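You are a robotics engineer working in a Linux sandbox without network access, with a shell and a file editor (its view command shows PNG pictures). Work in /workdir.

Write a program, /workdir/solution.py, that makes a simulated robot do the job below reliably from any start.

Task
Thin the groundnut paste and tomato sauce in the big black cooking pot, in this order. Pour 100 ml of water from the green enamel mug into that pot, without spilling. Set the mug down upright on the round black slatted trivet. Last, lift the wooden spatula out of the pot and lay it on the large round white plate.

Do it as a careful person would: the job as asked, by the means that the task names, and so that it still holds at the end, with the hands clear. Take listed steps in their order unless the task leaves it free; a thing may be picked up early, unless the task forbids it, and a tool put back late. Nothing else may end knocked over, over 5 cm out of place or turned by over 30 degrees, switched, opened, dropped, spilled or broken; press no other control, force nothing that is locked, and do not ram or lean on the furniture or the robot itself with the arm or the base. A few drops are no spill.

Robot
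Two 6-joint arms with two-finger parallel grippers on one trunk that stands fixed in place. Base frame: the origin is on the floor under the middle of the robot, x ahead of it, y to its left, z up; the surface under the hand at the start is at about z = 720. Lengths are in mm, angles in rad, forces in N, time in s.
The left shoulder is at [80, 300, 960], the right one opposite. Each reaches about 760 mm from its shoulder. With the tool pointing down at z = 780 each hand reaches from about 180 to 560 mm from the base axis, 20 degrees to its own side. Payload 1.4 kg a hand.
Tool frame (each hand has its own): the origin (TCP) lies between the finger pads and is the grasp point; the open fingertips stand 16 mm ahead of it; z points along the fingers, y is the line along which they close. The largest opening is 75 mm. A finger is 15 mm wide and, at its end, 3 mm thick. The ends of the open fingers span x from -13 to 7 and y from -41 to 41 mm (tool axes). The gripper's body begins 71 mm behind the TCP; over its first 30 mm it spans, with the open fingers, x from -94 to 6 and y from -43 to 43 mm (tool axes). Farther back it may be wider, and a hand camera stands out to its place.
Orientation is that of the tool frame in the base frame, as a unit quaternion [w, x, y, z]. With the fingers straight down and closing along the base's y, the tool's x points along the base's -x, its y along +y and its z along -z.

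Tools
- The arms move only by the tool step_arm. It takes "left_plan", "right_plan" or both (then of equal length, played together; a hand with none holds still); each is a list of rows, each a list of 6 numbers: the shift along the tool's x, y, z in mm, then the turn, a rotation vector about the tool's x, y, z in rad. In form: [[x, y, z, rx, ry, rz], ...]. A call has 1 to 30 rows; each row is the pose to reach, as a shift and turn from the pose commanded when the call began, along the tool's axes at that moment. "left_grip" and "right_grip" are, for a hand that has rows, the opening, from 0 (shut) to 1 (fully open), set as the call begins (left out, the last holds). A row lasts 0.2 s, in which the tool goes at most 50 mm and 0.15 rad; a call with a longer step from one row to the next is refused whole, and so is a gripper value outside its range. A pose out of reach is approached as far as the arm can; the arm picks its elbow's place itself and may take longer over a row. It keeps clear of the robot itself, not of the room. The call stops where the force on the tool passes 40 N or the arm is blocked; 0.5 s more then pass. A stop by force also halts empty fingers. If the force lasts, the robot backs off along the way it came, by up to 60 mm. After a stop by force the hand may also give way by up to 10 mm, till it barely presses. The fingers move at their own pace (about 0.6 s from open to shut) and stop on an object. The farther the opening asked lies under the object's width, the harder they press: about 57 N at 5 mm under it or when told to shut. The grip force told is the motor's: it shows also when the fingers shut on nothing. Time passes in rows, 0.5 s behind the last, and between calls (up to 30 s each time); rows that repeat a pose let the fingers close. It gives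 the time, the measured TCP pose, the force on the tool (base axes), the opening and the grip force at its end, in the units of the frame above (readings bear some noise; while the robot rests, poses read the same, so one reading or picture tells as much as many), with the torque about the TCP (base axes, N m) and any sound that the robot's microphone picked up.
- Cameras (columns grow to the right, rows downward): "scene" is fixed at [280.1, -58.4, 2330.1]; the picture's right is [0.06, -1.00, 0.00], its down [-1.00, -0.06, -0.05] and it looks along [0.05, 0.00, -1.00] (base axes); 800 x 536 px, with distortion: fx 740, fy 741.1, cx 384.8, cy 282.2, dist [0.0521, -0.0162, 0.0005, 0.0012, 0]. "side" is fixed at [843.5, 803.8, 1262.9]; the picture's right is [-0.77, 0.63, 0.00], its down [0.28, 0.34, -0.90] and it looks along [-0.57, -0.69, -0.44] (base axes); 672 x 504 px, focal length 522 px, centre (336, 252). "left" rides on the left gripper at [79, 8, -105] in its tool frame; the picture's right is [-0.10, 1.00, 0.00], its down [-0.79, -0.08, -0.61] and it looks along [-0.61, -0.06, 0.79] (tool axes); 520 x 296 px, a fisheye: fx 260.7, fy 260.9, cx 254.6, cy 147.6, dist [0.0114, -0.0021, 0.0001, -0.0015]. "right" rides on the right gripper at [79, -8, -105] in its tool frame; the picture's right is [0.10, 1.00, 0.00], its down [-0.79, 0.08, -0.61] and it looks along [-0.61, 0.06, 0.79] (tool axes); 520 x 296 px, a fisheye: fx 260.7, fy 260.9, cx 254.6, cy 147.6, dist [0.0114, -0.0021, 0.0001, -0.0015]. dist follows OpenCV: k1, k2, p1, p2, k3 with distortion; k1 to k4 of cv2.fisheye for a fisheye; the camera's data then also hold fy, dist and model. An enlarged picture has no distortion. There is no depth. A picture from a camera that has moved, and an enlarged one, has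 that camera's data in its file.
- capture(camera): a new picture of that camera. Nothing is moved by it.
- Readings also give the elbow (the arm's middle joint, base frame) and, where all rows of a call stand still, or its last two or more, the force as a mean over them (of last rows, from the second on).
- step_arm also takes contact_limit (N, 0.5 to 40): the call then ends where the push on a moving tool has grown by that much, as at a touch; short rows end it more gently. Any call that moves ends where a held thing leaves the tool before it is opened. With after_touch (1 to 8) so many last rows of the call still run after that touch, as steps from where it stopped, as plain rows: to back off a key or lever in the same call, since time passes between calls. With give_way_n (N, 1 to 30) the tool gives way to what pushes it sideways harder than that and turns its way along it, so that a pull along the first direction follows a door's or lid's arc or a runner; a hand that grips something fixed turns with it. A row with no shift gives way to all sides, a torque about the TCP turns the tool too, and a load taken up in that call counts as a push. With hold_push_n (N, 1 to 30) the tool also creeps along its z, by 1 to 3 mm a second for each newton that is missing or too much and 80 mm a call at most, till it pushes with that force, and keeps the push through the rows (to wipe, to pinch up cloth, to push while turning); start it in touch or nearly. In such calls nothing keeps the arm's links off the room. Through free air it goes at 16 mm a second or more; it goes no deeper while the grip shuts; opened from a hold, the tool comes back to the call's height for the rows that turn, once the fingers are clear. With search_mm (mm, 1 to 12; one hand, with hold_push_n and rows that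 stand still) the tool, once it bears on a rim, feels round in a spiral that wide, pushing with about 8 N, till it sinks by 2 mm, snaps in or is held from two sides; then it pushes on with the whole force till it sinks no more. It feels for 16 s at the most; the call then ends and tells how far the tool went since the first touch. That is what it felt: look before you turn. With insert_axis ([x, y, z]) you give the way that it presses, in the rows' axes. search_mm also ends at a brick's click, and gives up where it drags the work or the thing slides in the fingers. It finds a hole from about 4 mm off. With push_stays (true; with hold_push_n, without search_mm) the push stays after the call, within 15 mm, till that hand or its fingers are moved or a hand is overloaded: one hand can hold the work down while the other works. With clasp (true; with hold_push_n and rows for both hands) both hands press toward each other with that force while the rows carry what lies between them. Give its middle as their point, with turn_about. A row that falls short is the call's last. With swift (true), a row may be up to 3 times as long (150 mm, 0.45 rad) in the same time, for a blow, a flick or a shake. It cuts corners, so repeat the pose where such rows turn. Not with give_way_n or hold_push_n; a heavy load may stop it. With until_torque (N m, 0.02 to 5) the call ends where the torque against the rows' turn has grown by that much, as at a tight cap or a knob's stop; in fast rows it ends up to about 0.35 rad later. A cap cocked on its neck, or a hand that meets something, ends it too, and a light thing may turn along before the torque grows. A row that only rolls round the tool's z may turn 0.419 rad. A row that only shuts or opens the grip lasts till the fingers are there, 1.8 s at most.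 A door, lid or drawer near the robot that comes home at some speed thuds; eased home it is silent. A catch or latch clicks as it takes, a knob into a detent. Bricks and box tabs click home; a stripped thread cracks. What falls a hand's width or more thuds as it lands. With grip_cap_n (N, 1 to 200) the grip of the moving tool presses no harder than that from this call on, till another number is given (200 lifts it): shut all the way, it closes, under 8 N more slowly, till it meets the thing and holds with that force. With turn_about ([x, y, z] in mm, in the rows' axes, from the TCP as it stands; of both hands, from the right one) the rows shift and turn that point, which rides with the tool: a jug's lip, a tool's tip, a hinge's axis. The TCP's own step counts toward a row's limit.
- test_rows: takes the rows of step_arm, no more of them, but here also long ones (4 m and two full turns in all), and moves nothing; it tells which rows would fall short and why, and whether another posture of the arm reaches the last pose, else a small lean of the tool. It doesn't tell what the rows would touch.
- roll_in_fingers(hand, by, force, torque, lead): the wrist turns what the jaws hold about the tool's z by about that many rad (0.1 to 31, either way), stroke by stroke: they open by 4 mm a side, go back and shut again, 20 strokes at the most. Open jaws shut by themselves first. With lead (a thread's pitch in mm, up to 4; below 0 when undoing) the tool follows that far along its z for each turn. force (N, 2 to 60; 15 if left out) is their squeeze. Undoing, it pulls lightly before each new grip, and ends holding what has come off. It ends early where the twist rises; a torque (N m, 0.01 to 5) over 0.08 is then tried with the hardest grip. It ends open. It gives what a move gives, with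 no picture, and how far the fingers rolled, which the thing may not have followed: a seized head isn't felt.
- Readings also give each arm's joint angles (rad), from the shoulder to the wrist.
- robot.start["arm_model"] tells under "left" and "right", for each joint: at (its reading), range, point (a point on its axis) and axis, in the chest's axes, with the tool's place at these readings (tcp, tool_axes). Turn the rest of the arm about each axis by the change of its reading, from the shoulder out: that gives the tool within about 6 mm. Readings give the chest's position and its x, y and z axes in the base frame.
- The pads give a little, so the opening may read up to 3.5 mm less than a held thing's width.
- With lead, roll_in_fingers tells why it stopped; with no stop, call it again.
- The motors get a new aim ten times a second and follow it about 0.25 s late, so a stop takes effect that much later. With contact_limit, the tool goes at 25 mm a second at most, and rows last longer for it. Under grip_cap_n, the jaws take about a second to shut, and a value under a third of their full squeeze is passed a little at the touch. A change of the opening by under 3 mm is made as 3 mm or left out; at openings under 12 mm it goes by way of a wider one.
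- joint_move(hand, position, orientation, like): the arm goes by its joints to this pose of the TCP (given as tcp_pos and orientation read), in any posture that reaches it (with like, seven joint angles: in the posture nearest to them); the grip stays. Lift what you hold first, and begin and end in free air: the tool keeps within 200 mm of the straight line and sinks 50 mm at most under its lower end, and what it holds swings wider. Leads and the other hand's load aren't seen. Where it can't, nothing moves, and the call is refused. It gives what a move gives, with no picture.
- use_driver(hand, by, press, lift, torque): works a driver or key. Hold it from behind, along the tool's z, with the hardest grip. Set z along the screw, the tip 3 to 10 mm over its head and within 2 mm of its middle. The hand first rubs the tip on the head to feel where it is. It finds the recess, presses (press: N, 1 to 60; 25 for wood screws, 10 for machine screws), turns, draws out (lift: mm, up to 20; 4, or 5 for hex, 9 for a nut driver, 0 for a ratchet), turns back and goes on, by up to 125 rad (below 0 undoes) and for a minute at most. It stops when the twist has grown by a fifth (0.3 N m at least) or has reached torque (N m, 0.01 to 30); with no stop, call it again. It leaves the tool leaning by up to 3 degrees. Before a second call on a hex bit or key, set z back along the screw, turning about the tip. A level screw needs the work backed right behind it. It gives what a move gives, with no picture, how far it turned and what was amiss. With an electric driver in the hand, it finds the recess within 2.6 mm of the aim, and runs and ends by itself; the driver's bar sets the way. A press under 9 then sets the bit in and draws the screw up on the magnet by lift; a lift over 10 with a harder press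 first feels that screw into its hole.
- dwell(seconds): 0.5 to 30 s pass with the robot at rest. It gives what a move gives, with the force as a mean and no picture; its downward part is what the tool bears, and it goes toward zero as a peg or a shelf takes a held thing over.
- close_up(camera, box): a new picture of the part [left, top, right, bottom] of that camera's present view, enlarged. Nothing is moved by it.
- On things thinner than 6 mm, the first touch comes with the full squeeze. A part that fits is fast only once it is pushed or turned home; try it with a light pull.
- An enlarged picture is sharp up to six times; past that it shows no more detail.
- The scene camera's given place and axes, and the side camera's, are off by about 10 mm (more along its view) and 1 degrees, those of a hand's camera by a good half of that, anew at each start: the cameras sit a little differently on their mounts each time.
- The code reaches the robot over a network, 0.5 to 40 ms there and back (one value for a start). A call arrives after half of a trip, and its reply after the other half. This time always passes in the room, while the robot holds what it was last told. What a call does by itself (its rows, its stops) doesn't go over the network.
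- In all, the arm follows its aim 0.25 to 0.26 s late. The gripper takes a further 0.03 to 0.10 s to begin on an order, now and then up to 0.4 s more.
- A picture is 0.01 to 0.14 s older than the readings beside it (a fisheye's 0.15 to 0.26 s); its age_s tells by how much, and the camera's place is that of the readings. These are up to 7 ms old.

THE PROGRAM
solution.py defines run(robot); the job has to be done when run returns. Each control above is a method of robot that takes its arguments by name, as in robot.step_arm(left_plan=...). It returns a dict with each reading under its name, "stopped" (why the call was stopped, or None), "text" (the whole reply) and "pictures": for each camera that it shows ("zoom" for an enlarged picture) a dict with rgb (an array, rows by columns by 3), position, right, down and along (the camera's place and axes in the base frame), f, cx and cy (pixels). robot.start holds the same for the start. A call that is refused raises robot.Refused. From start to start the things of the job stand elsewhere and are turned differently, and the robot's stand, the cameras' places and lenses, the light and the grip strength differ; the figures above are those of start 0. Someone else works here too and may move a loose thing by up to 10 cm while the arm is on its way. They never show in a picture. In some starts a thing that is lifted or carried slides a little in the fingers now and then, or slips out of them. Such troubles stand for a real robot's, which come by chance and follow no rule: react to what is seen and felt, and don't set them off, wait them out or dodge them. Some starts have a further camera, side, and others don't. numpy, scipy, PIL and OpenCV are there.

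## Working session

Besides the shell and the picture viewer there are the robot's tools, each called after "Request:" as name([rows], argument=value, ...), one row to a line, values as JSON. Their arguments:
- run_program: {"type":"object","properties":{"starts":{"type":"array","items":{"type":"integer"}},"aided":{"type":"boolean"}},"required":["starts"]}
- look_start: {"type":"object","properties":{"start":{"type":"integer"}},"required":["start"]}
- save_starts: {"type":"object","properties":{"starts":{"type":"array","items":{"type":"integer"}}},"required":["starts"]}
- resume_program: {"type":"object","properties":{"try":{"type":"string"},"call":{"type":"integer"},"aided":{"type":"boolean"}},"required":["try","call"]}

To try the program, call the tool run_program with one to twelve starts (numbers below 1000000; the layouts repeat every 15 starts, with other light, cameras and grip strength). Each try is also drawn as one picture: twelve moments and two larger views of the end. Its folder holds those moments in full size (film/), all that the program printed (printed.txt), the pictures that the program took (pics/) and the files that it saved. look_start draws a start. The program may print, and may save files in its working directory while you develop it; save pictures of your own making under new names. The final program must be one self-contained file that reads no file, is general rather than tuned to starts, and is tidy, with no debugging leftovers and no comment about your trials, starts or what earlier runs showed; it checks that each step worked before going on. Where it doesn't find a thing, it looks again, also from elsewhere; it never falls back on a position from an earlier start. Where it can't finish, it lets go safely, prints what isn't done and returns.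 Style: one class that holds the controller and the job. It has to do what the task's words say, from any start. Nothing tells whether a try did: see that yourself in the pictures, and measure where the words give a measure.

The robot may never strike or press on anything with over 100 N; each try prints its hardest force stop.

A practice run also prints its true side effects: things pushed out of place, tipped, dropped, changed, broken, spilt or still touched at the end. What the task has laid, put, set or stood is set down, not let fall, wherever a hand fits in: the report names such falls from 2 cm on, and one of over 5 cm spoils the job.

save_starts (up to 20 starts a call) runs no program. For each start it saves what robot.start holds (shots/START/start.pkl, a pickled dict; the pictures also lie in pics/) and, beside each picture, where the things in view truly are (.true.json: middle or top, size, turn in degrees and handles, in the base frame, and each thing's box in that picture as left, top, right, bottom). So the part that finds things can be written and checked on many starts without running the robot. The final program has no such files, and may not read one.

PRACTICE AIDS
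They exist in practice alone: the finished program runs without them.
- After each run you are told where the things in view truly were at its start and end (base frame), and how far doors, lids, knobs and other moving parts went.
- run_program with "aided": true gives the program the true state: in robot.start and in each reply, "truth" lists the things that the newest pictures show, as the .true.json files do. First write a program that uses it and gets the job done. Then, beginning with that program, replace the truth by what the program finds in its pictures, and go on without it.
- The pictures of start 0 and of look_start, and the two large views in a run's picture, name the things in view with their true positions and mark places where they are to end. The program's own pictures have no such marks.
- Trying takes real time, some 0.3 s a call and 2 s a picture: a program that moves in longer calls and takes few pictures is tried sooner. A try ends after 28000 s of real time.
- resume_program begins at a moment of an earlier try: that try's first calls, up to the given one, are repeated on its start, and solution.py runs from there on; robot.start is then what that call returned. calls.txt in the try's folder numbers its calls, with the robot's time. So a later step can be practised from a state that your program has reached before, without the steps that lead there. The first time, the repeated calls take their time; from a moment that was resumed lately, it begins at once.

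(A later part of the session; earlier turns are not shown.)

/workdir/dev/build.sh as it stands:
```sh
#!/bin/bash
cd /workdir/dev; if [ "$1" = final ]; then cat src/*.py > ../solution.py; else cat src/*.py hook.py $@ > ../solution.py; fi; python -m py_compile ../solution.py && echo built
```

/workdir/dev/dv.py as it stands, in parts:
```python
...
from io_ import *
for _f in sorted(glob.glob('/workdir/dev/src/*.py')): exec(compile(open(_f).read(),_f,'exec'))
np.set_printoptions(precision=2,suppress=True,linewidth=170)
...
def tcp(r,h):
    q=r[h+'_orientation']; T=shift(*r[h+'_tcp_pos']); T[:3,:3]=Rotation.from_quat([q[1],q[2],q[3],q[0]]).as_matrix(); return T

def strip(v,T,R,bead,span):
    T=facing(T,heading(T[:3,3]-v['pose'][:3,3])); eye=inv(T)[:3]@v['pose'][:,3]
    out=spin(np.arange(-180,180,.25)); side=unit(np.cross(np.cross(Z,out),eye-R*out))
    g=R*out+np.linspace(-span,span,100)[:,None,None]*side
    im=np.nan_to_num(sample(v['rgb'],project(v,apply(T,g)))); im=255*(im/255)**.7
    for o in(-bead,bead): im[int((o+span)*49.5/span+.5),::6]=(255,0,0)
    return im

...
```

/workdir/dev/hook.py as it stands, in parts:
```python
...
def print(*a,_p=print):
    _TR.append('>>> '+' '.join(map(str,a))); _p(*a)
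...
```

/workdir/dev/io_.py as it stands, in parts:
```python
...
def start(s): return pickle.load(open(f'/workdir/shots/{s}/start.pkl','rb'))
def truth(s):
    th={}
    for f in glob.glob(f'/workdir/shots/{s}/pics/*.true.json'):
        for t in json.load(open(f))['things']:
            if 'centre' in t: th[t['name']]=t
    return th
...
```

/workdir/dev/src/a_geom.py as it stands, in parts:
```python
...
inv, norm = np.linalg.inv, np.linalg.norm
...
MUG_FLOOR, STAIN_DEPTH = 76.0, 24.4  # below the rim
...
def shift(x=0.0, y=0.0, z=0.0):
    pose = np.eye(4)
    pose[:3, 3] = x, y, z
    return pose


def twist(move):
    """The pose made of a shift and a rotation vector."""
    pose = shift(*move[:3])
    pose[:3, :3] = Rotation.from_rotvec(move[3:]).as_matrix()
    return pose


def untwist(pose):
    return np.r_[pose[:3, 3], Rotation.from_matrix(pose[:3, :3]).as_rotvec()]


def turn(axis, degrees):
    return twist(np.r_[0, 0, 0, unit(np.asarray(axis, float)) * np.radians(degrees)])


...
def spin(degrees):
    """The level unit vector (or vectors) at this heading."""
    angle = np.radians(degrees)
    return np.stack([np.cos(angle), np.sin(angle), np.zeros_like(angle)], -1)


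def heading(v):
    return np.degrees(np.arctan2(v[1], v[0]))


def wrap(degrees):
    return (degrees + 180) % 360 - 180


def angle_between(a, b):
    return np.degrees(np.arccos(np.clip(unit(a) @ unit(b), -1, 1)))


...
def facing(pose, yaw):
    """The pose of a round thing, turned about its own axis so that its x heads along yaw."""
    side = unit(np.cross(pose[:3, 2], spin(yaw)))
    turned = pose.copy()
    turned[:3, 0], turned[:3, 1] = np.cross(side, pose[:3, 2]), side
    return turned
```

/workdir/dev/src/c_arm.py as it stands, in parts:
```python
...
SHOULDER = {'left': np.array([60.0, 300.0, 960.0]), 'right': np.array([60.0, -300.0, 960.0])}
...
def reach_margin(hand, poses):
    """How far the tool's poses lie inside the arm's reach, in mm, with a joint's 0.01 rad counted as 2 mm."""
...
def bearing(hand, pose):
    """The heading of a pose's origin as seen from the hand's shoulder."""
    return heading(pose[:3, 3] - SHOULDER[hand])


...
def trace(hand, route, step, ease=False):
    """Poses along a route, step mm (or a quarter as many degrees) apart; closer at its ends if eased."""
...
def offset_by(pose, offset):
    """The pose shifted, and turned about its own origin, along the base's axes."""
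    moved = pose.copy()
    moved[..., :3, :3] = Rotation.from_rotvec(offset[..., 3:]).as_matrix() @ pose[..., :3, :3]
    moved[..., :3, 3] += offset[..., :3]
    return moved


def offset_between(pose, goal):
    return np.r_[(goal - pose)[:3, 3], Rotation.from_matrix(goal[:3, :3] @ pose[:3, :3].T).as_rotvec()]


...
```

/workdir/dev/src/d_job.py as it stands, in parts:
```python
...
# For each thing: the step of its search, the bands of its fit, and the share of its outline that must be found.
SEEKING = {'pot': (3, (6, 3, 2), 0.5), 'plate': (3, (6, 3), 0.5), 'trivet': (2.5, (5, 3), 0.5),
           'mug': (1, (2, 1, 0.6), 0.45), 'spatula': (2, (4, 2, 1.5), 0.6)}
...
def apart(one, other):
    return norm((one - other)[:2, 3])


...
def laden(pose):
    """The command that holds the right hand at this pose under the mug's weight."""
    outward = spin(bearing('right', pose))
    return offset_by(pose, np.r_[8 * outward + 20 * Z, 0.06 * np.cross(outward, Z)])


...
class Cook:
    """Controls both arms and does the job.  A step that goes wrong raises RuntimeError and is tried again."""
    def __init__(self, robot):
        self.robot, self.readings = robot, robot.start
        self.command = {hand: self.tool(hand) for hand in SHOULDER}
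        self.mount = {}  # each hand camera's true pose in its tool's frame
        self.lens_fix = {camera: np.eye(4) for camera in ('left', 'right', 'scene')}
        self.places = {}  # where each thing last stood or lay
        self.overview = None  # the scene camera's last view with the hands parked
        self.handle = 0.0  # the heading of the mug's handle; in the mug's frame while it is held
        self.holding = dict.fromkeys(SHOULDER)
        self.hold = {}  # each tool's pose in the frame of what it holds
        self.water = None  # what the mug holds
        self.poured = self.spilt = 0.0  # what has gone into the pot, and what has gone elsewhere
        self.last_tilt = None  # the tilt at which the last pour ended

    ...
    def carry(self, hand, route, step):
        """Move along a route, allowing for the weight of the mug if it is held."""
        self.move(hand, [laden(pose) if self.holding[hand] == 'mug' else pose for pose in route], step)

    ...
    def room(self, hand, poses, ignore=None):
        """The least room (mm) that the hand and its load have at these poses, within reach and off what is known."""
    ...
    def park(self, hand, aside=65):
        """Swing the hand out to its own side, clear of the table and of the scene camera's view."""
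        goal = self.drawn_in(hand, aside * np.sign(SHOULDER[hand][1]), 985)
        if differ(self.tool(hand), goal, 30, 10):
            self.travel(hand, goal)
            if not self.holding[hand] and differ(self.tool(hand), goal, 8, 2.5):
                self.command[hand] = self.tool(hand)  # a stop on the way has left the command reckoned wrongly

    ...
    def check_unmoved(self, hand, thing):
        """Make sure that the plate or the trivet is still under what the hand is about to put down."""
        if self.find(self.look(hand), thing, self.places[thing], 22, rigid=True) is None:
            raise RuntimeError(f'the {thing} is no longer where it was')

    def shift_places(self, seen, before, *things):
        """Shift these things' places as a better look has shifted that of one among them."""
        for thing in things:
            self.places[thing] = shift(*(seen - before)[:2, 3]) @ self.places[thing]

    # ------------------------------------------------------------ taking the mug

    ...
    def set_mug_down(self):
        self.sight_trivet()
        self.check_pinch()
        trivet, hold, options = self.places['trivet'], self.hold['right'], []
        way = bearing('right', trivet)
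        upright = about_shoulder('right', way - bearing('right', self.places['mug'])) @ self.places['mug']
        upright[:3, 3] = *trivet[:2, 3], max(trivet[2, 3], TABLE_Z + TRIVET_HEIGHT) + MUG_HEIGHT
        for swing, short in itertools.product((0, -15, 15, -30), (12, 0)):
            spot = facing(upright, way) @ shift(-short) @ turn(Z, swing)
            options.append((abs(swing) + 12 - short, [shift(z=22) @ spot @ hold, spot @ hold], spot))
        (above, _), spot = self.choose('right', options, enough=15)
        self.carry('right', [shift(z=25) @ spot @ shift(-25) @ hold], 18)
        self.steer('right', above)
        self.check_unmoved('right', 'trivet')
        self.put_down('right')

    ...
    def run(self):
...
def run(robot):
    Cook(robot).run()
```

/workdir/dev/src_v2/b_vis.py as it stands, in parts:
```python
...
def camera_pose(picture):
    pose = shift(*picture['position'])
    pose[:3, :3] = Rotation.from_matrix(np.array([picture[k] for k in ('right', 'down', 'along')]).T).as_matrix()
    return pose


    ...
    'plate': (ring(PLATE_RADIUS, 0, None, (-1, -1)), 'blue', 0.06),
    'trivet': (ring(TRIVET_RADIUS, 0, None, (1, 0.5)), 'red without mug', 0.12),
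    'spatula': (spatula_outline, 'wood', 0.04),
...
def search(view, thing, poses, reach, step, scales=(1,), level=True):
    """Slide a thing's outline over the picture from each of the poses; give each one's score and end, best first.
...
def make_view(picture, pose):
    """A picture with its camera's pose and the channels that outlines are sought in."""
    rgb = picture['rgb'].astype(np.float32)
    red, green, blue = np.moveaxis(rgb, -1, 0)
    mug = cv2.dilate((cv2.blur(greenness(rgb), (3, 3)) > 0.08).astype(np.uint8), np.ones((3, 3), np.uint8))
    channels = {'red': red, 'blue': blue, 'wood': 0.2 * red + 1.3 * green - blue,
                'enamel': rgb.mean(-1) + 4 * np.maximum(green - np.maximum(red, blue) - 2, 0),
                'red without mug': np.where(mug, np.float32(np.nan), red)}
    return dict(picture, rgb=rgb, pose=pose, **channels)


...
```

```bash
cd /workdir/dev; python - <<'E'
import re
def edit(p,*pairs):
    s=open(p).read()
    for a,b in pairs:
        assert a in s,a
        s=s.replace(a,b)
    open(p,'w').write(s)
edit('src/b_vis.py',("'red without mug', 0.12","'warmth', 0.12"),("'red without mug': np.where(mug, np.float32(np.nan), red)","'warmth': np.where(mug, np.float32(np.nan), np.maximum(2 * red - 1.6 * blue, 0) + 10)"))
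edit('src/d_job.py',("'trivet': (2.5, (5, 3), 0.5)","'trivet': (2.5, (5, 3), 0.56)"),
('''        """Make sure that the plate or the trivet is still under what the hand is about to put down."""
        if self.find(self.look(hand), thing, self.places[thing], 22, rigid=True) is None:
            raise''','''        """Make sure that the plate or the trivet is still under what the hand is about to put down.

        The load hides much of it, so a doubt counts only till a second full look has found it in the same place.
        """
        place, doubted = self.places[thing], self.doubted.get(thing)
        if doubted is not None and apart(place, doubted) < 20:
            return
        if self.find(self.look(hand), thing, place, 22, rigid=True) is None:
            self.doubted[thing] = place
            raise'''),
("        self.overview = None ","        self.doubted = {}  # places at which a close look has missed a thing\n        self.overview = None "))
E
cat > t_dry.py <<'E'
# dry run of the planners with true places (no pictures); layouts >= 15 are random
from dv import *
import dv,traceback,io,contextlib,os
class R:
    Refused=ZeroDivisionError
    def __init__(s,n): s.start=start(n%15); s.P={h:tcp(s.start,h) for h in SHOULDER}; s.o={h:75 for h in SHOULDER}; s.t=0
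    def step_arm(s,**k):
        for h in SHOULDER:
            if h+'_plan' in k:
                Q=[s.P[h]@twist(np.array(r)) for r in k[h+'_plan']]
                for a,b in zip([s.P[h]]+Q,Q):
                    d=untwist(inv(a)@b); assert norm(d[:3])<50 and norm(d[3:])<.15,(d,)
                m=reach_margin(h,np.array(Q)).min(); s.P[h]=Q[-1]; s.t+=.2*len(Q)+.5
                if m<0: print('   LOW',h,round(m),[f.name for f in traceback.extract_stack()[-7:-3]])
            if h+'_grip' in k: s.o[h]=max(k[h+'_grip']*75,6 if h=='right' else 24)
        r=dict(stopped=None,text='')
        for h in SHOULDER: r[h+'_tcp_pos']=s.P[h][:3,3]; r[h+'_orientation']=np.roll(Rotation.from_matrix(s.P[h][:3,:3]).as_quat(),1); r[h+'_opening']=s.o[h]
        return r
class Dry(Cook):
    def tool(s,h):
        T=Cook.tool(s,h)
        return offset_by(T,-offset_between(T,laden(T))) if getattr(s,'holding',{}).get(h)=='mug' else T
    def look(s,c): return dict(camera=c,pose=s.tool(c)@s.mount[c] if c in s.mount else np.eye(4))
    def calibrate(s,h): s.park(h); s.mount[h]=inv(tcp(s.robot.start,h))@camera_pose(s.robot.start['pictures'][h])
    def spot(s,v,t): s.places.setdefault(t,s.T[t]); return True
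    def find(s,v,t,g,*a,**k): return g
    def enlarge(s,v,p): return v
    def see_tipped_mug(s,pot,g,r): return pot,g
    def feel_down(s,h,m=0): s.move(h,[shift(z=-30 if s.holding[h] else -15)@s.command[h]]); return True
    def move(s,h,route,step=32):
        nm=[f.name for f in traceback.extract_stack()[-4:-1]]
        if 'release' not in nm and 'feel_down' not in nm:
            P=trace(h,[s.command[h],*route],15)
            if s.holding[h]=='mug': P=np.array([offset_by(T,-offset_between(T,laden(T))) for T in P])
            rm=dv.reach_margin; dv.reach_margin=lambda h,p:np.array([99.]); room=s.room(h,P,'spatula' if 'take_spatula' in nm and 'travel' not in nm else None); dv.reach_margin=rm
            if room<10 and not (h=='left' and s.holding[h] and room>0): print('   TIGHT',h,round(room),nm)
        Cook.move(s,h,route,step)
    def choose(s,h,o,ignore=None,enough=28):
        t=time.time(); nm=sys._getframe(1).f_code.co_name
        try: c=Cook.choose(s,h,o,ignore,enough)
        except RuntimeError:
            print('    FAIL',[f.name for f in traceback.extract_stack()[-4:-1]])
            for x in sorted(o,key=lambda x:x[0])[:1]: print('     ',[(p[:3,3].astype(int).tolist(),round(s.room(h,p[None],ignore)),round(float(reach_margin(h,p)))) for p in x[1]])
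            raise SystemError
        r=c[0]; room=s.room(h,trace(h,r,30) if len(r)>1 else np.array(r),ignore); k=[x[0] for x in o if x[1] is r][0]
        if room<min(enough-8,15) or time.time()-t>3: print('   ',nm,'room',round(room),'cost',round(k),'%.1fs'%(time.time()-t))
        if nm=='plan_pinch': s.pin=(round(c[1]-bearing('right',s.places['mug'])),round(180-angle_between(c[3][:3,2],Z)),round(room))
        return c
    def plan_pour(s,*a):
        lip,sp=Cook.plan_pour(s,*a); s.info=((lip[:2,3]-s.places['pot'][:2,3]).round(),round(heading(lip[:,0])),sp); return lip,sp
FULL=float(os.environ.get('FULL',0))
dv.fit=lambda v,t,p,*a:(1,p); dv.clutter_beside=lambda v,p,h:np.maximum(0,1-abs(wrap(h))/30)+np.maximum(0,1-abs(wrap(h-110))/30)
dv.water_depth=lambda v,m:(1,MUG_FLOOR-(c.water or full)/4.754)
def layout(n):
    if n<15:
        th=truth(n); g=lambda k:np.array(th[k]['centre'][:2]); m=th['enamel mug']
        return g('black cooking pot'),g('enamel mug')-16*spin(m['yaw'])[:2],m['yaw'],g('trivet'),g('dinner plate'),170
    U=np.random.default_rng(n).uniform
    while 1:
        x=U(430,530); pot=np.array([x,U(10,210)])
        mug=pot+[U(-120,105),-U(255,375)]; tv=np.array([U(340,520),U(-520,-325)]); pl=pot+[U(-115,-70),U(300,410)]
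        if norm(pot-[60,-300])<665 and norm(mug-pot)>272 and norm(tv-mug)>195 and tv[1]<mug[1]-180 and pl[1]<540 and norm(mug-[60,-300])<570: return pot,mug,U(-180,180),tv,pl,U(130,190)
a=sys.argv[1:]; N=range(15) if not a else range(*map(int,a[0].split(':'))) if ':' in a[0] else map(int,a)
for n in N:
    pot,mug,hd,tv,pl,full=layout(n); full=FULL or full; r=R(n); c=Dry(r); c.handle=hd
    c.T=dict(mug=shift(*mug,798.5),pot=shift(*pot,838.5),plate=shift(*pl,744),trivet=shift(*tv,738),spatula=shift(pot[0]-60,pot[1]-73,816)@turn(Z,64)@turn(Y,34))
    o=io.StringIO()
    with contextlib.redirect_stdout(o),contextlib.suppress(SystemError): c.run()
    L=list(dict.fromkeys(l for l in o.getvalue().split('\n') if l.startswith(('  ','Trou','Not'))))
    if L or os.environ.get('V'): print('layout',n,'pot',pot.round(),'mug',mug.round(),round(hd),'t',round(r.t),'pinch',getattr(c,'pin',None),'pour',getattr(c,'info',None),*['\n'+l for l in L[:4]])
E
./build.sh; (V=1 python t_dry.py > /tmp/d1.txt 2>&1 &  python t_dry.py 15:45 > /tmp/d2.txt 2>&1; wait); cat /tmp/d1.txt /tmp/d2.txt | cut -c1-220
```

```text
built
layout 0 pot [480.  18.] mug [ 446. -283.] 17 t 124 pinch (0, 36, 60) pour (array([ 3., 25.]), 137, 105) 
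   TIGHT right -17 ['pour_and_stand', 'set_mug_down', 'carry'] 
   TIGHT right 0 ['pour_and_stand', 'set_mug_down', 'steer']
layout 1 pot [480. 101.] mug [ 430. -268.] 174 t 124 pinch (0, 36, 47) pour (array([-0., 25.]), 144, 105) 
   TIGHT right -6 ['pour_and_stand', 'set_mug_down', 'carry'] 
   TIGHT right 6 ['pour_and_stand', 'set_mug_down', 'steer']
layout 2 pot [480. 187.] mug [ 445. -107.] -170 t 121 pinch (0, 36, 83) pour (array([-36.,  -2.]), 149, 120) 
   TIGHT right 5 ['pour_and_stand', 'set_mug_down', 'carry']
layout 3 pot [430.  16.] mug [ 421. -264.] -180 t 124 pinch (0, 36, 39) pour (array([ 1., 25.]), 140, 105)
layout 4 pot [480. 148.] mug [ 466. -127.] -172 t 121 pinch (0, 36, 67) pour (array([-35., -10.]), 162, 105) 
   TIGHT right -5 ['pour_and_stand', 'set_mug_down', 'carry'] 
   TIGHT right 7 ['pour_and_stand', 'set_mug_down', 'steer']
layout 5 pot [430. 136.] mug [ 335. -202.] 56 t 123 pinch (4, 36, 32) pour (array([-16.,  32.]), 150, 105)
layout 6 pot [530.  18.] mug [ 560. -282.] 157 t 125 pinch (0, 36, 93) pour (array([ 3., 36.]), 119, 105)
layout 7 pot [530.  38.] mug [ 622. -221.] -88 t 124 pinch (40, 46, 32) pour (array([-16.,  32.]), 151, 105)
layout 8 pot [489. 110.] mug [ 591. -178.] 174 t 122 pinch (0, 36, 106) pour (array([-36.,   2.]), 144, 105)
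layout 9 pot [480. 136.] mug [ 471. -144.] -180 t 123 pinch (0, 36, 71) pour (array([-36.,   0.]), 146, 105)
layout 10 pot [480. 114.] mug [ 364. -254.] 114 t 126 pinch (40, 36, 56) pour (array([-1., 25.]), 145, 120)
layout 11 pot [480. 204.] mug [488. -88.] 168 t 121 pinch (-12, 36, 87) pour (array([-53., -32.]), 135, 105) 
    carry_to room 13 cost 1 0.0s
layout 12 pot [480. 121.] mug [ 412. -179.] -176 t 122 pinch (0, 36, 49) pour (array([-36.,   1.]), 145, 105)
layout 13 pot [480.  35.] mug [ 517. -254.] 9 t 123 pinch (0, 36, 93) pour (array([ 2., 25.]), 139, 105)
layout 14 pot [480. 118.] mug [ 558. -156.] -173 t 122 pinch (0, 36, 115) pour (array([-36.,   1.]), 145, 105)
layout 17 pot [515.  42.] mug [ 520. -257.] 85 t 126 pinch (16, 36, 85) pour (array([ 3., 25.]), 137, 120) 
   TIGHT right 5 ['pour_and_stand', 'set_mug_down', 'carry']
layout 18 pot [504. 145.] mug [ 524. -187.] 152 t 125 pinch (-16, 36, 111) pour (array([-36.,   1.]), 145, 105) 
    carry_to room 14 cost 1 0.0s 
   TIGHT right -2 ['pour_and_stand', 'set_mug_down', 'carry'] 
   TIGHT right 10 ['pour_and_stand', 'set_mug_down', 'steer']
layout 19 pot [473.  98.] mug [ 499. -267.] 100 t 126 pinch (32, 36, 143) pour (array([-0., 25.]), 144, 120) 
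   TIGHT right -14 ['pour_and_stand', 'set_mug_down', 'carry'] 
   TIGHT right 0 ['pour_and_stand', 'set_mug_down', 'steer']
layout 22 pot [497.  93.] mug [ 568. -225.] -141 t 124 pinch (0, 36, 135) pour (array([ 1., 25.]), 142, 105) 
    carry_to room 12 cost 1 0.0s
layout 25 pot [446.  10.] mug [ 375. -289.] -136 t 126 pinch (0, 36, 43) pour (array([ 2., 25.]), 139, 105) 
   TIGHT right -8 ['pour_and_stand', 'set_mug_down', 'carry']
layout 27 pot [459. 199.] mug [430. -78.] 91 t 122 pinch (0, 36, 73) pour (array([-30.,  -1.]), -179, 120) 
    carry_to room 13 cost 1 0.0s
layout 28 pot [483. 167.] mug [ 437. -186.] -116 t 124 pinch (0, 36, 70) pour (array([-35., -10.]), 163, 105) 
    carry_to room 14 cost 1 0.0s
layout 29 pot [435. 111.] mug [ 432. -176.] -172 t 124 pinch (0, 36, 67) pour (array([-2., 25.]), 148, 105) 
   TIGHT right 0 ['pour_and_stand', 'set_mug_down', 'carry']
layout 35 pot [464. 102.] mug [ 554. -267.] 112 t 124 pinch (44, 36, 94) pour (array([-1., 25.]), 145, 120) 
   TIGHT right -3 ['pour_and_stand', 'set_mug_down', 'carry']
layout 40 pot [503. 149.] mug [ 595. -113.] 37 t 122 pinch (0, 36, 99) pour (array([-35.,  -9.]), 160, 105) 
    carry_to room 14 cost 1 0.0s
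layout 42 pot [463.  84.] mug [ 448. -194.] -23 t 121 pinch (0, 36, 64) pour (array([-0., 25.]), 144, 105) 
   TIGHT right -11 ['pour_and_stand', 'set_mug_down', 'carry'] 
   TIGHT right 0 ['pour_and_stand', 'set_mug_down', 'steer']
```

```bash
cd /workdir/dev; cat > ed.py <<'E'
import re
def edit(p,*pairs):
    p='/workdir/dev/'+p; s=open(p).read()
    for a,b in pairs:
        assert s.count(a)==1,(s.count(a),a)
        s=s.replace(a,b)
    open(p,'w').write(s)
def method(name,new):
    p='/workdir/dev/src/d_job.py'; s=open(p).read()
    m=re.search(r'    def '+name+r'\(.*?(?=\n    def |\n    # -----|\n\ndef )',s,re.S); assert m,name
    open(p,'w').write(s[:m.start()]+new.strip('\n')+'\n'+s[m.end():] if new else s[:m.start()]+s[m.end()+1:])
E
python - <<'E'
from ed import *
edit('src/d_job.py',('''        for swing, short in itertools.product((0, -15, 15, -30), (12, 0)):
            spot = facing(upright, way) @ shift(-short) @ turn(Z, swing)
            options.append((abs(swing) + 12 - short, [shift(z=22) @ spot @ hold, spot @ hold], spot))
        (above, _), spot = self.choose('right', options, enough=15)
        self.carry('right', [shift(z=25) @ spot @ shift(-25) @ hold], 18)
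''','''        for swing, short, back in itertools.product((0, -15, 15, -30), (12, 0), (25, 0)):
            spot = facing(upright, way) @ shift(-short) @ turn(Z, swing)
            route = [spot @ step @ hold for step in (shift(-back, 0, 28), shift(z=22), shift())]
            options.append((abs(swing) + 12 - short + (25 - back) / 5, route))
        (near, above, _), = self.choose('right', options, enough=15)
        self.carry('right', [near], 18)
'''))
E
./build.sh; (python t_dry.py > /tmp/d1.txt 2>&1 &  python t_dry.py 15:45 > /tmp/d2.txt 2>&1; wait); cat /tmp/d1.txt /tmp/d2.txt | cut -c1-220 | grep -B1 -v '^layout\|carry_to room'
```

```text
built
layout 0 pot [480.  18.] mug [ 446. -283.] 17 t 123 pinch (0, 36, 60) pour (array([ 3., 25.]), 137, 105) 
   TIGHT right 1 ['pour_and_stand', 'set_mug_down', 'carry']
layout 1 pot [480. 101.] mug [ 430. -268.] 174 t 124 pinch (0, 36, 47) pour (array([-0., 25.]), 144, 105) 
   TIGHT right -3 ['pour_and_stand', 'set_mug_down', 'carry']
--
layout 19 pot [473.  98.] mug [ 499. -267.] 100 t 125 pinch (32, 36, 143) pour (array([-0., 25.]), 144, 120) 
   TIGHT right 4 ['pour_and_stand', 'set_mug_down', 'carry']
--
layout 25 pot [446.  10.] mug [ 375. -289.] -136 t 126 pinch (0, 36, 43) pour (array([ 2., 25.]), 139, 105) 
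   TIGHT right -7 ['pour_and_stand', 'set_mug_down', 'carry']
```

Request:
run_program(starts=[6,7,8,10,12,13,14], aided=true)

```text
start 6: the program ran to its end; ended at 172 s after 108 calls; force stops 0; side effects: none; picture: runs/012_start6/film.png
truly, at the start (base frame, mm): enamel mug middle [545.0, -276.0, 760.0], turned 157.0 degrees; black cooking pot middle [530.0, 18.0, 780.0], turned 180.0 degrees; trivet top [439.0, -518.0, 738.0], turned -45.0 degrees; wooden spatula middle [470.0, -55.0, 816.0], turned 64.0 degrees; dinner plate middle [415.0, 375.0, 732.0], turned 5.0 degrees; trivet middle [439.0, -518.0, 729.0], turned -45.0 degrees; front left ring knob middle [667.0, -255.0, 767.0], turned to 0.0 degrees (shut 0.0, open 160.0); back left ring knob middle [667.0, -365.0, 767.0], turned to 0.0 degrees (shut 0.0, open 160.0); groundnut bowl middle [675.0, 308.0, 754.0], turned 180.0 degrees; kitchen scale tare button middle [639.0, 448.0, 739.0], slid to -0.0 (shut 0.0, open 2.0); milk jug middle [665.0, 143.0, 770.0], turned -80.0 degrees; plastic jug middle [720.0, -423.0, 937.0], turned -4.0 degrees; back right ring knob middle [667.0, -500.0, 767.0], turned to 0.0 degrees (shut 0.0, open 160.0); groundnut paste middle [583.0, -22.0, 743.0]; large burner cap middle [808.0, -299.0, 830.0], turned -180.0 degrees; kitchen scale middle [725.0, 503.0, 729.0], turned -90.0 degrees
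truly, at the end (base frame, mm): enamel mug middle [448.0, -497.0, 778.0], turned 112.0 degrees; black cooking pot middle [530.0, 18.0, 780.0], turned 180.0 degrees; trivet top [439.0, -518.0, 738.0], turned -45.0 degrees; wooden spatula middle [411.0, 379.0, 748.0], turned 95.0 degrees; dinner plate middle [415.0, 375.0, 732.0], turned 5.0 degrees; trivet middle [439.0, -518.0, 729.0], turned -45.0 degrees
truly, parts that move: front left ring knob turns from 0 (shut) to 160 (open) degrees: 0 at the start, 0 to 0 on the way, 0 at the end; back left ring knob turns from 0 (shut) to 160 (open) degrees: 0 at the start, 0 to 0 on the way, 0 at the end; kitchen scale tare button slides from 0 (shut) to 2 (open) mm: -0 at the start, -0 to -0 on the way, -0 at the end; back right ring knob turns from 0 (shut) to 160 (open) degrees: 0 at the start, 0 to 0 on the way, 0 at the end; front right ring knob turns from 0 (shut) to 160 (open) degrees: 0 at the start, 0 to 0 on the way, 0 at the end
About 99 ml of water went into the pot.
The job is done.

start 7: the program ran to its end; ended at 252 s after 144 calls; force stops 0; side effects: none; picture: runs/012_start7/film.png
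truly, at the start (base frame, mm): enamel mug middle [623.0, -237.0, 760.0], turned -88.0 degrees; black cooking pot middle [530.0, 38.0, 780.0], turned 180.0 degrees; trivet top [512.0, -491.0, 738.0], turned 99.0 degrees; wooden spatula middle [470.0, -35.0, 816.0], turned 64.0 degrees; dinner plate middle [434.0, 353.0, 732.0], turned 173.0 degrees; trivet middle [512.0, -491.0, 729.0], turned 99.0 degrees; front left ring knob middle [667.0, -255.0, 767.0], turned to 0.0 degrees (shut 0.0, open 160.0); back left ring knob middle [667.0, -365.0, 767.0], turned to 0.0 degrees (shut 0.0, open 160.0); groundnut bowl middle [675.0, 328.0, 754.0], turned 180.0 degrees; milk jug middle [665.0, 163.0, 770.0], turned -80.0 degrees; kitchen scale tare button middle [639.0, 468.0, 739.0], slid to -0.0 (shut 0.0, open 2.0); plastic jug middle [720.0, -423.0, 937.0], turned -4.0 degrees; back right ring knob middle [667.0, -500.0, 767.0], turned to 0.0 degrees (shut 0.0, open 160.0); groundnut paste middle [583.0, -2.0, 743.0]; large burner cap middle [808.0, -299.0, 830.0], turned -180.0 degrees; kitchen scale middle [725.0, 523.0, 729.0], turned -90.0 degrees
truly, at the end (base frame, mm): enamel mug middle [505.0, -511.0, 778.0], turned -71.0 degrees; black cooking pot middle [530.0, 38.0, 780.0], turned 180.0 degrees; trivet top [512.0, -491.0, 738.0], turned 99.0 degrees; wooden spatula middle [440.0, 359.0, 748.0], turned 72.0 degrees; dinner plate middle [434.0, 353.0, 732.0], turned 173.0 degrees; milk jug middle [665.0, 163.0, 770.0], turned -80.0 degrees; groundnut paste middle [583.0, -2.0, 743.0]; trivet middle [512.0, -491.0, 729.0], turned 99.0 degrees; groundnut bowl middle [675.0, 328.0, 754.0], turned 180.0 degrees
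truly, parts that move: front left ring knob turns from 0 (shut) to 160 (open) degrees: 0 at the start, 0 to 1.5 on the way, 1.5 at the end; back left ring knob turns from 0 (shut) to 160 (open) degrees: 0 at the start, 0 to 0 on the way, 0 at the end; kitchen scale tare button slides from 0 (shut) to 2 (open) mm: -0 at the start, -0 to -0 on the way, -0 at the end; back right ring knob turns from 0 (shut) to 160 (open) degrees: 0 at the start, 0 to 0 on the way, 0 at the end; front right ring knob turns from 0 (shut) to 160 (open) degrees: 0 at the start, 0 to 0 on the way, 0 at the end; left table drawer slides from 0 (shut) to 320 (open) mm: 0 at the start, 0 to 0 on the way, 0 at the end
Trouble: the fingers missed the wall of the mug.
About 106 ml of water went into the pot.
The job is done.

start 8: the program ran to its end; ended at 166 s after 108 calls; force stops 0; side effects: none; picture: runs/012_start8/film.png
truly, at the start (base frame, mm): enamel mug middle [575.0, -176.0, 760.0], turned 174.0 degrees; black cooking pot middle [489.0, 110.0, 780.0], turned 180.0 degrees; trivet top [408.0, -400.0, 738.0], turned 45.0 degrees; wooden spatula middle [429.0, 37.0, 816.0], turned 64.0 degrees; dinner plate middle [419.0, 410.0, 732.0], turned 180.0 degrees; trivet middle [408.0, -400.0, 729.0], turned 45.0 degrees; milk jug middle [624.0, 235.0, 770.0], turned -80.0 degrees; groundnut bowl middle [634.0, 400.0, 754.0], turned 180.0 degrees; back left ring knob middle [667.0, -315.0, 767.0], turned to 0.0 degrees (shut 0.0, open 160.0); groundnut paste middle [542.0, 70.0, 743.0]; front left ring knob middle [667.0, -205.0, 767.0], turned to 0.0 degrees (shut 0.0, open 160.0); back right ring knob middle [667.0, -450.0, 767.0], turned to 0.0 degrees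 (shut 0.0, open 160.0); plastic jug middle [720.0, -373.0, 937.0], turned -4.0 degrees; kitchen scale tare button middle [598.0, 540.0, 739.0], slid to -0.0 (shut 0.0, open 2.0); salt dish middle [744.0, 230.0, 743.0], turned 180.0 degrees; front right ring knob middle [667.0, -560.0, 767.0], turned to 0.0 degrees (shut 0.0, open 160.0)
truly, at the end (base frame, mm): enamel mug middle [399.0, -381.0, 778.0], turned 128.0 degrees; black cooking pot middle [489.0, 110.0, 780.0], turned 180.0 degrees; trivet top [408.0, -400.0, 738.0], turned 45.0 degrees; wooden spatula middle [421.0, 413.0, 748.0], turned 65.0 degrees; dinner plate middle [419.0, 410.0, 732.0], turned -180.0 degrees; trivet middle [408.0, -400.0, 729.0], turned 45.0 degrees
truly, parts that move: back left ring knob turns from 0 (shut) to 160 (open) degrees: 0 at the start, 0 to 0 on the way, 0 at the end; front left ring knob turns from 0 (shut) to 160 (open) degrees: 0 at the start, 0 to 0 on the way, 0 at the end; back right ring knob turns from 0 (shut) to 160 (open) degrees: 0 at the start, 0 to 0 on the way, 0 at the end; kitchen scale tare button slides from 0 (shut) to 2 (open) mm: -0 at the start, -0 to -0 on the way, -0 at the end; front right ring knob turns from 0 (shut) to 160 (open) degrees: 0 at the start, 0 to 0 on the way, 0 at the end; right table drawer slides from 0 (shut) to 320 (open) mm: -0 at the start, -0 to -0 on the way, -0 at the end
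About 97 ml of water went into the pot.
The job is done.

start 10: the program ran to its end; ended at 458 s after 224 calls; force stops 0; side effects: none; picture: runs/012_start10/film.png
truly, at the start (base frame, mm): enamel mug middle [357.0, -239.0, 760.0], turned 114.0 degrees; black cooking pot middle [480.0, 114.0, 780.0], turned 180.0 degrees; trivet top [395.0, -436.0, 738.0], turned 77.0 degrees; wooden spatula middle [420.0, 41.0, 816.0], turned 64.0 degrees; dinner plate middle [378.0, 451.0, 732.0], turned 95.0 degrees; trivet middle [395.0, -436.0, 729.0], turned 77.0 degrees; milk jug middle [615.0, 239.0, 770.0], turned -80.0 degrees; front left ring knob middle [617.0, -255.0, 767.0], turned to 0.0 degrees (shut 0.0, open 160.0); back left ring knob middle [617.0, -365.0, 767.0], turned to 0.0 degrees (shut 0.0, open 160.0); groundnut bowl middle [625.0, 404.0, 754.0], turned 180.0 degrees; groundnut paste middle [533.0, 74.0, 743.0]; plastic jug middle [670.0, -423.0, 937.0], turned -4.0 degrees; back right ring knob middle [617.0, -500.0, 767.0], turned to 0.0 degrees (shut 0.0, open 160.0); kitchen scale tare button middle [589.0, 544.0, 739.0], slid to -0.0 (shut 0.0, open 2.0); large burner cap middle [758.0, -299.0, 830.0], turned -180.0 degrees; salt dish middle [735.0, 234.0, 743.0], turned 180.0 degrees
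truly, at the end (base frame, mm): enamel mug middle [400.0, -425.0, 778.0], turned 40.0 degrees; black cooking pot middle [480.0, 114.0, 780.0], turned 180.0 degrees; trivet top [395.0, -436.0, 738.0], turned 77.0 degrees; wooden spatula middle [380.0, 450.0, 748.0], turned 62.0 degrees; dinner plate middle [378.0, 451.0, 732.0], turned 95.0 degrees; trivet middle [395.0, -436.0, 729.0], turned 77.0 degrees
truly, parts that move: front left ring knob turns from 0 (shut) to 160 (open) degrees: 0 at the start, 0 to 0 on the way, 0 at the end; back left ring knob turns from 0 (shut) to 160 (open) degrees: 0 at the start, 0 to 0 on the way, 0 at the end; back right ring knob turns from 0 (shut) to 160 (open) degrees: 0 at the start, 0 to 0 on the way, 0 at the end; kitchen scale tare button slides from 0 (shut) to 2 (open) mm: -0 at the start, -0 to -0 on the way, -0 at the end; front right ring knob turns from 0 (shut) to 160 (open) degrees: 0 at the start, 0 to 0 on the way, 0 at the end; right table drawer slides from 0 (shut) to 320 (open) mm: -0 at the start, -0 to -0 on the way, -0 at the end
Trouble: cannot find the spatula.
Trouble: cannot find the spatula.
Trouble: cannot find the spatula.
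Trouble: cannot find the spatula.
Trouble: cannot find the spatula.
Trouble: cannot find the spatula.
About 98 ml of water went into the pot.
Not done: lay the spatula on the plate.

start 12: the program ran to its end; ended at 447 s after 224 calls; force stops 0; side effects: none; picture: runs/012_start12/film.png
truly, at the start (base frame, mm): enamel mug middle [396.0, -180.0, 760.0], turned -176.0 degrees; black cooking pot middle [480.0, 121.0, 780.0], turned 180.0 degrees; trivet top [515.0, -385.0, 738.0], turned 100.0 degrees; wooden spatula middle [420.0, 48.0, 816.0], turned 64.0 degrees; dinner plate middle [379.0, 429.0, 732.0], turned -90.0 degrees; trivet middle [515.0, -385.0, 729.0], turned 100.0 degrees; milk jug middle [615.0, 246.0, 770.0], turned -80.0 degrees; back left ring knob middle [617.0, -265.0, 767.0], turned to 0.0 degrees (shut 0.0, open 160.0); back right ring knob middle [617.0, -400.0, 767.0], turned to 0.0 degrees (shut 0.0, open 160.0); plastic jug middle [670.0, -323.0, 937.0], turned -4.0 degrees; groundnut bowl middle [625.0, 411.0, 754.0], turned 180.0 degrees; front left ring knob middle [617.0, -155.0, 767.0], turned to 0.0 degrees (shut 0.0, open 160.0); groundnut paste middle [533.0, 81.0, 743.0]; front right ring knob middle [617.0, -510.0, 767.0], turned to 0.0 degrees (shut 0.0, open 160.0); kitchen scale tare button middle [589.0, 551.0, 739.0], slid to -0.0 (shut 0.0, open 2.0); salt dish middle [735.0, 241.0, 743.0], turned 180.0 degrees
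truly, at the end (base frame, mm): enamel mug middle [473.0, -382.0, 778.0], turned 157.0 degrees; black cooking pot middle [480.0, 121.0, 780.0], turned 180.0 degrees; trivet top [515.0, -385.0, 738.0], turned 100.0 degrees; wooden spatula middle [379.0, 425.0, 748.0], turned 68.0 degrees; dinner plate middle [379.0, 429.0, 732.0], turned -90.0 degrees
truly, parts that move: back left ring knob turns from 0 (shut) to 160 (open) degrees: 0 at the start, 0 to 0 on the way, 0 at the end; back right ring knob turns from 0 (shut) to 160 (open) degrees: 0 at the start, 0 to 0 on the way, 0 at the end; front left ring knob turns from 0 (shut) to 160 (open) degrees: 0 at the start, 0 to 0 on the way, 0 at the end; front right ring knob turns from 0 (shut) to 160 (open) degrees: 0 at the start, 0 to 0 on the way, 0 at the end; kitchen scale tare button slides from 0 (shut) to 2 (open) mm: -0 at the start, -0 to -0 on the way, -0 at the end
Trouble: cannot find the spatula.
Trouble: cannot find the spatula.
Trouble: cannot find the spatula.
Trouble: cannot find the spatula.
Trouble: cannot find the spatula.
Trouble: cannot find the spatula.
About 103 ml of water went into the pot.
Not done: lay the spatula on the plate.

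start 13: the program ran to its end; ended at 239 s after 171 calls; force stops 0; side effects: mug green tipped; spilled 130 ml or g; something was spilt; picture: runs/012_start13/film.png
truly, at the start (base frame, mm): enamel mug middle [533.0, -251.0, 760.0], turned 9.0 degrees; black cooking pot middle [480.0, 35.0, 780.0], turned 180.0 degrees; trivet top [461.0, -438.0, 738.0], turned -61.0 degrees; wooden spatula middle [420.0, -38.0, 816.0], turned 64.0 degrees; dinner plate middle [410.0, 335.0, 732.0], turned 180.0 degrees; trivet middle [461.0, -438.0, 729.0], turned -61.0 degrees; front left ring knob middle [617.0, -255.0, 767.0], turned to 0.0 degrees (shut 0.0, open 160.0); back left ring knob middle [617.0, -365.0, 767.0], turned to 0.0 degrees (shut 0.0, open 160.0); groundnut bowl middle [625.0, 325.0, 754.0], turned 180.0 degrees; milk jug middle [615.0, 160.0, 770.0], turned -80.0 degrees; kitchen scale tare button middle [589.0, 465.0, 739.0], slid to -0.0 (shut 0.0, open 2.0); plastic jug middle [670.0, -423.0, 937.0], turned -4.0 degrees; back right ring knob middle [617.0, -500.0, 767.0], turned to 0.0 degrees (shut 0.0, open 160.0); groundnut paste middle [533.0, -5.0, 743.0]; large burner cap middle [758.0, -299.0, 830.0], turned -180.0 degrees; kitchen scale middle [675.0, 520.0, 729.0], turned -90.0 degrees
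truly, at the end (base frame, mm): enamel mug middle [570.0, -316.0, 755.0], turned -15.0 degrees; black cooking pot middle [480.0, 35.0, 780.0], turned 180.0 degrees; trivet top [460.0, -440.0, 738.0], turned -62.0 degrees; wooden spatula middle [420.0, -38.0, 816.0], turned 64.0 degrees; dinner plate middle [410.0, 335.0, 732.0], turned 180.0 degrees; trivet middle [460.0, -440.0, 729.0], turned -62.0 degrees
truly, parts that move: front left ring knob turns from 0 (shut) to 160 (open) degrees: 0 at the start, 0 to 0 on the way, 0 at the end; back left ring knob turns from 0 (shut) to 160 (open) degrees: 0 at the start, 0 to 0 on the way, 0 at the end; kitchen scale tare button slides from 0 (shut) to 2 (open) mm: -0 at the start, -0 to -0 on the way, -0 at the end; back right ring knob turns from 0 (shut) to 160 (open) degrees: 0 at the start, 0 to 0 on the way, 0 at the end; front right ring knob turns from 0 (shut) to 160 (open) degrees: 0 at the start, 0 to 0 on the way, 0 at the end
Trouble: stopped in row 7 (right hand): the held thing left the tool; the commanded pose is now the measured one.
Trouble: cannot find the mug.
Trouble: the right hand finds no clear way.
Trouble: the right hand finds no clear way.
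Trouble: the right hand finds no clear way.
Trouble: the right hand finds no clear way.
About 0 ml of water went into the pot.
Not done: pour 100 ml of water into the pot; set the mug on the trivet; lay the spatula on the plate.

start 14: the program ran to its end; ended at 449 s after 227 calls; force stops 0; side effects: none; picture: runs/012_start14/film.png
truly, at the start (base frame, mm): enamel mug middle [542.0, -158.0, 760.0], turned -173.0 degrees; black cooking pot middle [480.0, 118.0, 780.0], turned 180.0 degrees; trivet top [441.0, -353.0, 738.0], turned -58.0 degrees; wooden spatula middle [420.0, 45.0, 816.0], turned 64.0 degrees; dinner plate middle [376.0, 463.0, 732.0], turned 3.0 degrees; trivet middle [441.0, -353.0, 729.0], turned -58.0 degrees; back left ring knob middle [617.0, -265.0, 767.0], turned to 0.0 degrees (shut 0.0, open 160.0); milk jug middle [615.0, 243.0, 770.0], turned -80.0 degrees; back right ring knob middle [617.0, -400.0, 767.0], turned to 0.0 degrees (shut 0.0, open 160.0); plastic jug middle [670.0, -323.0, 937.0], turned -4.0 degrees; groundnut bowl middle [625.0, 408.0, 754.0], turned 180.0 degrees; front left ring knob middle [617.0, -155.0, 767.0], turned to 0.0 degrees (shut 0.0, open 160.0); groundnut paste middle [533.0, 78.0, 743.0]; front right ring knob middle [617.0, -510.0, 767.0], turned to 0.0 degrees (shut 0.0, open 160.0); kitchen scale tare button middle [589.0, 548.0, 739.0], slid to -0.0 (shut 0.0, open 2.0); salt dish middle [735.0, 238.0, 743.0], turned 180.0 degrees
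truly, at the end (base frame, mm): enamel mug middle [420.0, -340.0, 778.0], turned 157.0 degrees; black cooking pot middle [480.0, 118.0, 780.0], turned 180.0 degrees; trivet top [441.0, -353.0, 738.0], turned -58.0 degrees; wooden spatula middle [377.0, 462.0, 748.0], turned 66.0 degrees; dinner plate middle [376.0, 463.0, 732.0], turned 3.0 degrees; trivet middle [441.0, -353.0, 729.0], turned -58.0 degrees
truly, parts that move: back left ring knob turns from 0 (shut) to 160 (open) degrees: 0 at the start, 0 to 0 on the way, 0 at the end; back right ring knob turns from 0 (shut) to 160 (open) degrees: 0 at the start, 0 to 0 on the way, 0 at the end; front left ring knob turns from 0 (shut) to 160 (open) degrees: 0 at the start, 0 to 0 on the way, 0 at the end; front right ring knob turns from 0 (shut) to 160 (open) degrees: 0 at the start, 0 to 0 on the way, 0 at the end; kitchen scale tare button slides from 0 (shut) to 2 (open) mm: -0 at the start, -0 to -0 on the way, -0 at the end
Trouble: cannot find the spatula.
Trouble: cannot find the spatula.
Trouble: cannot find the spatula.
Trouble: cannot find the spatula.
Trouble: cannot find the spatula.
Trouble: cannot find the spatula.
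About 105 ml of water went into the pot.
Not done: lay the spatula on the plate.
```

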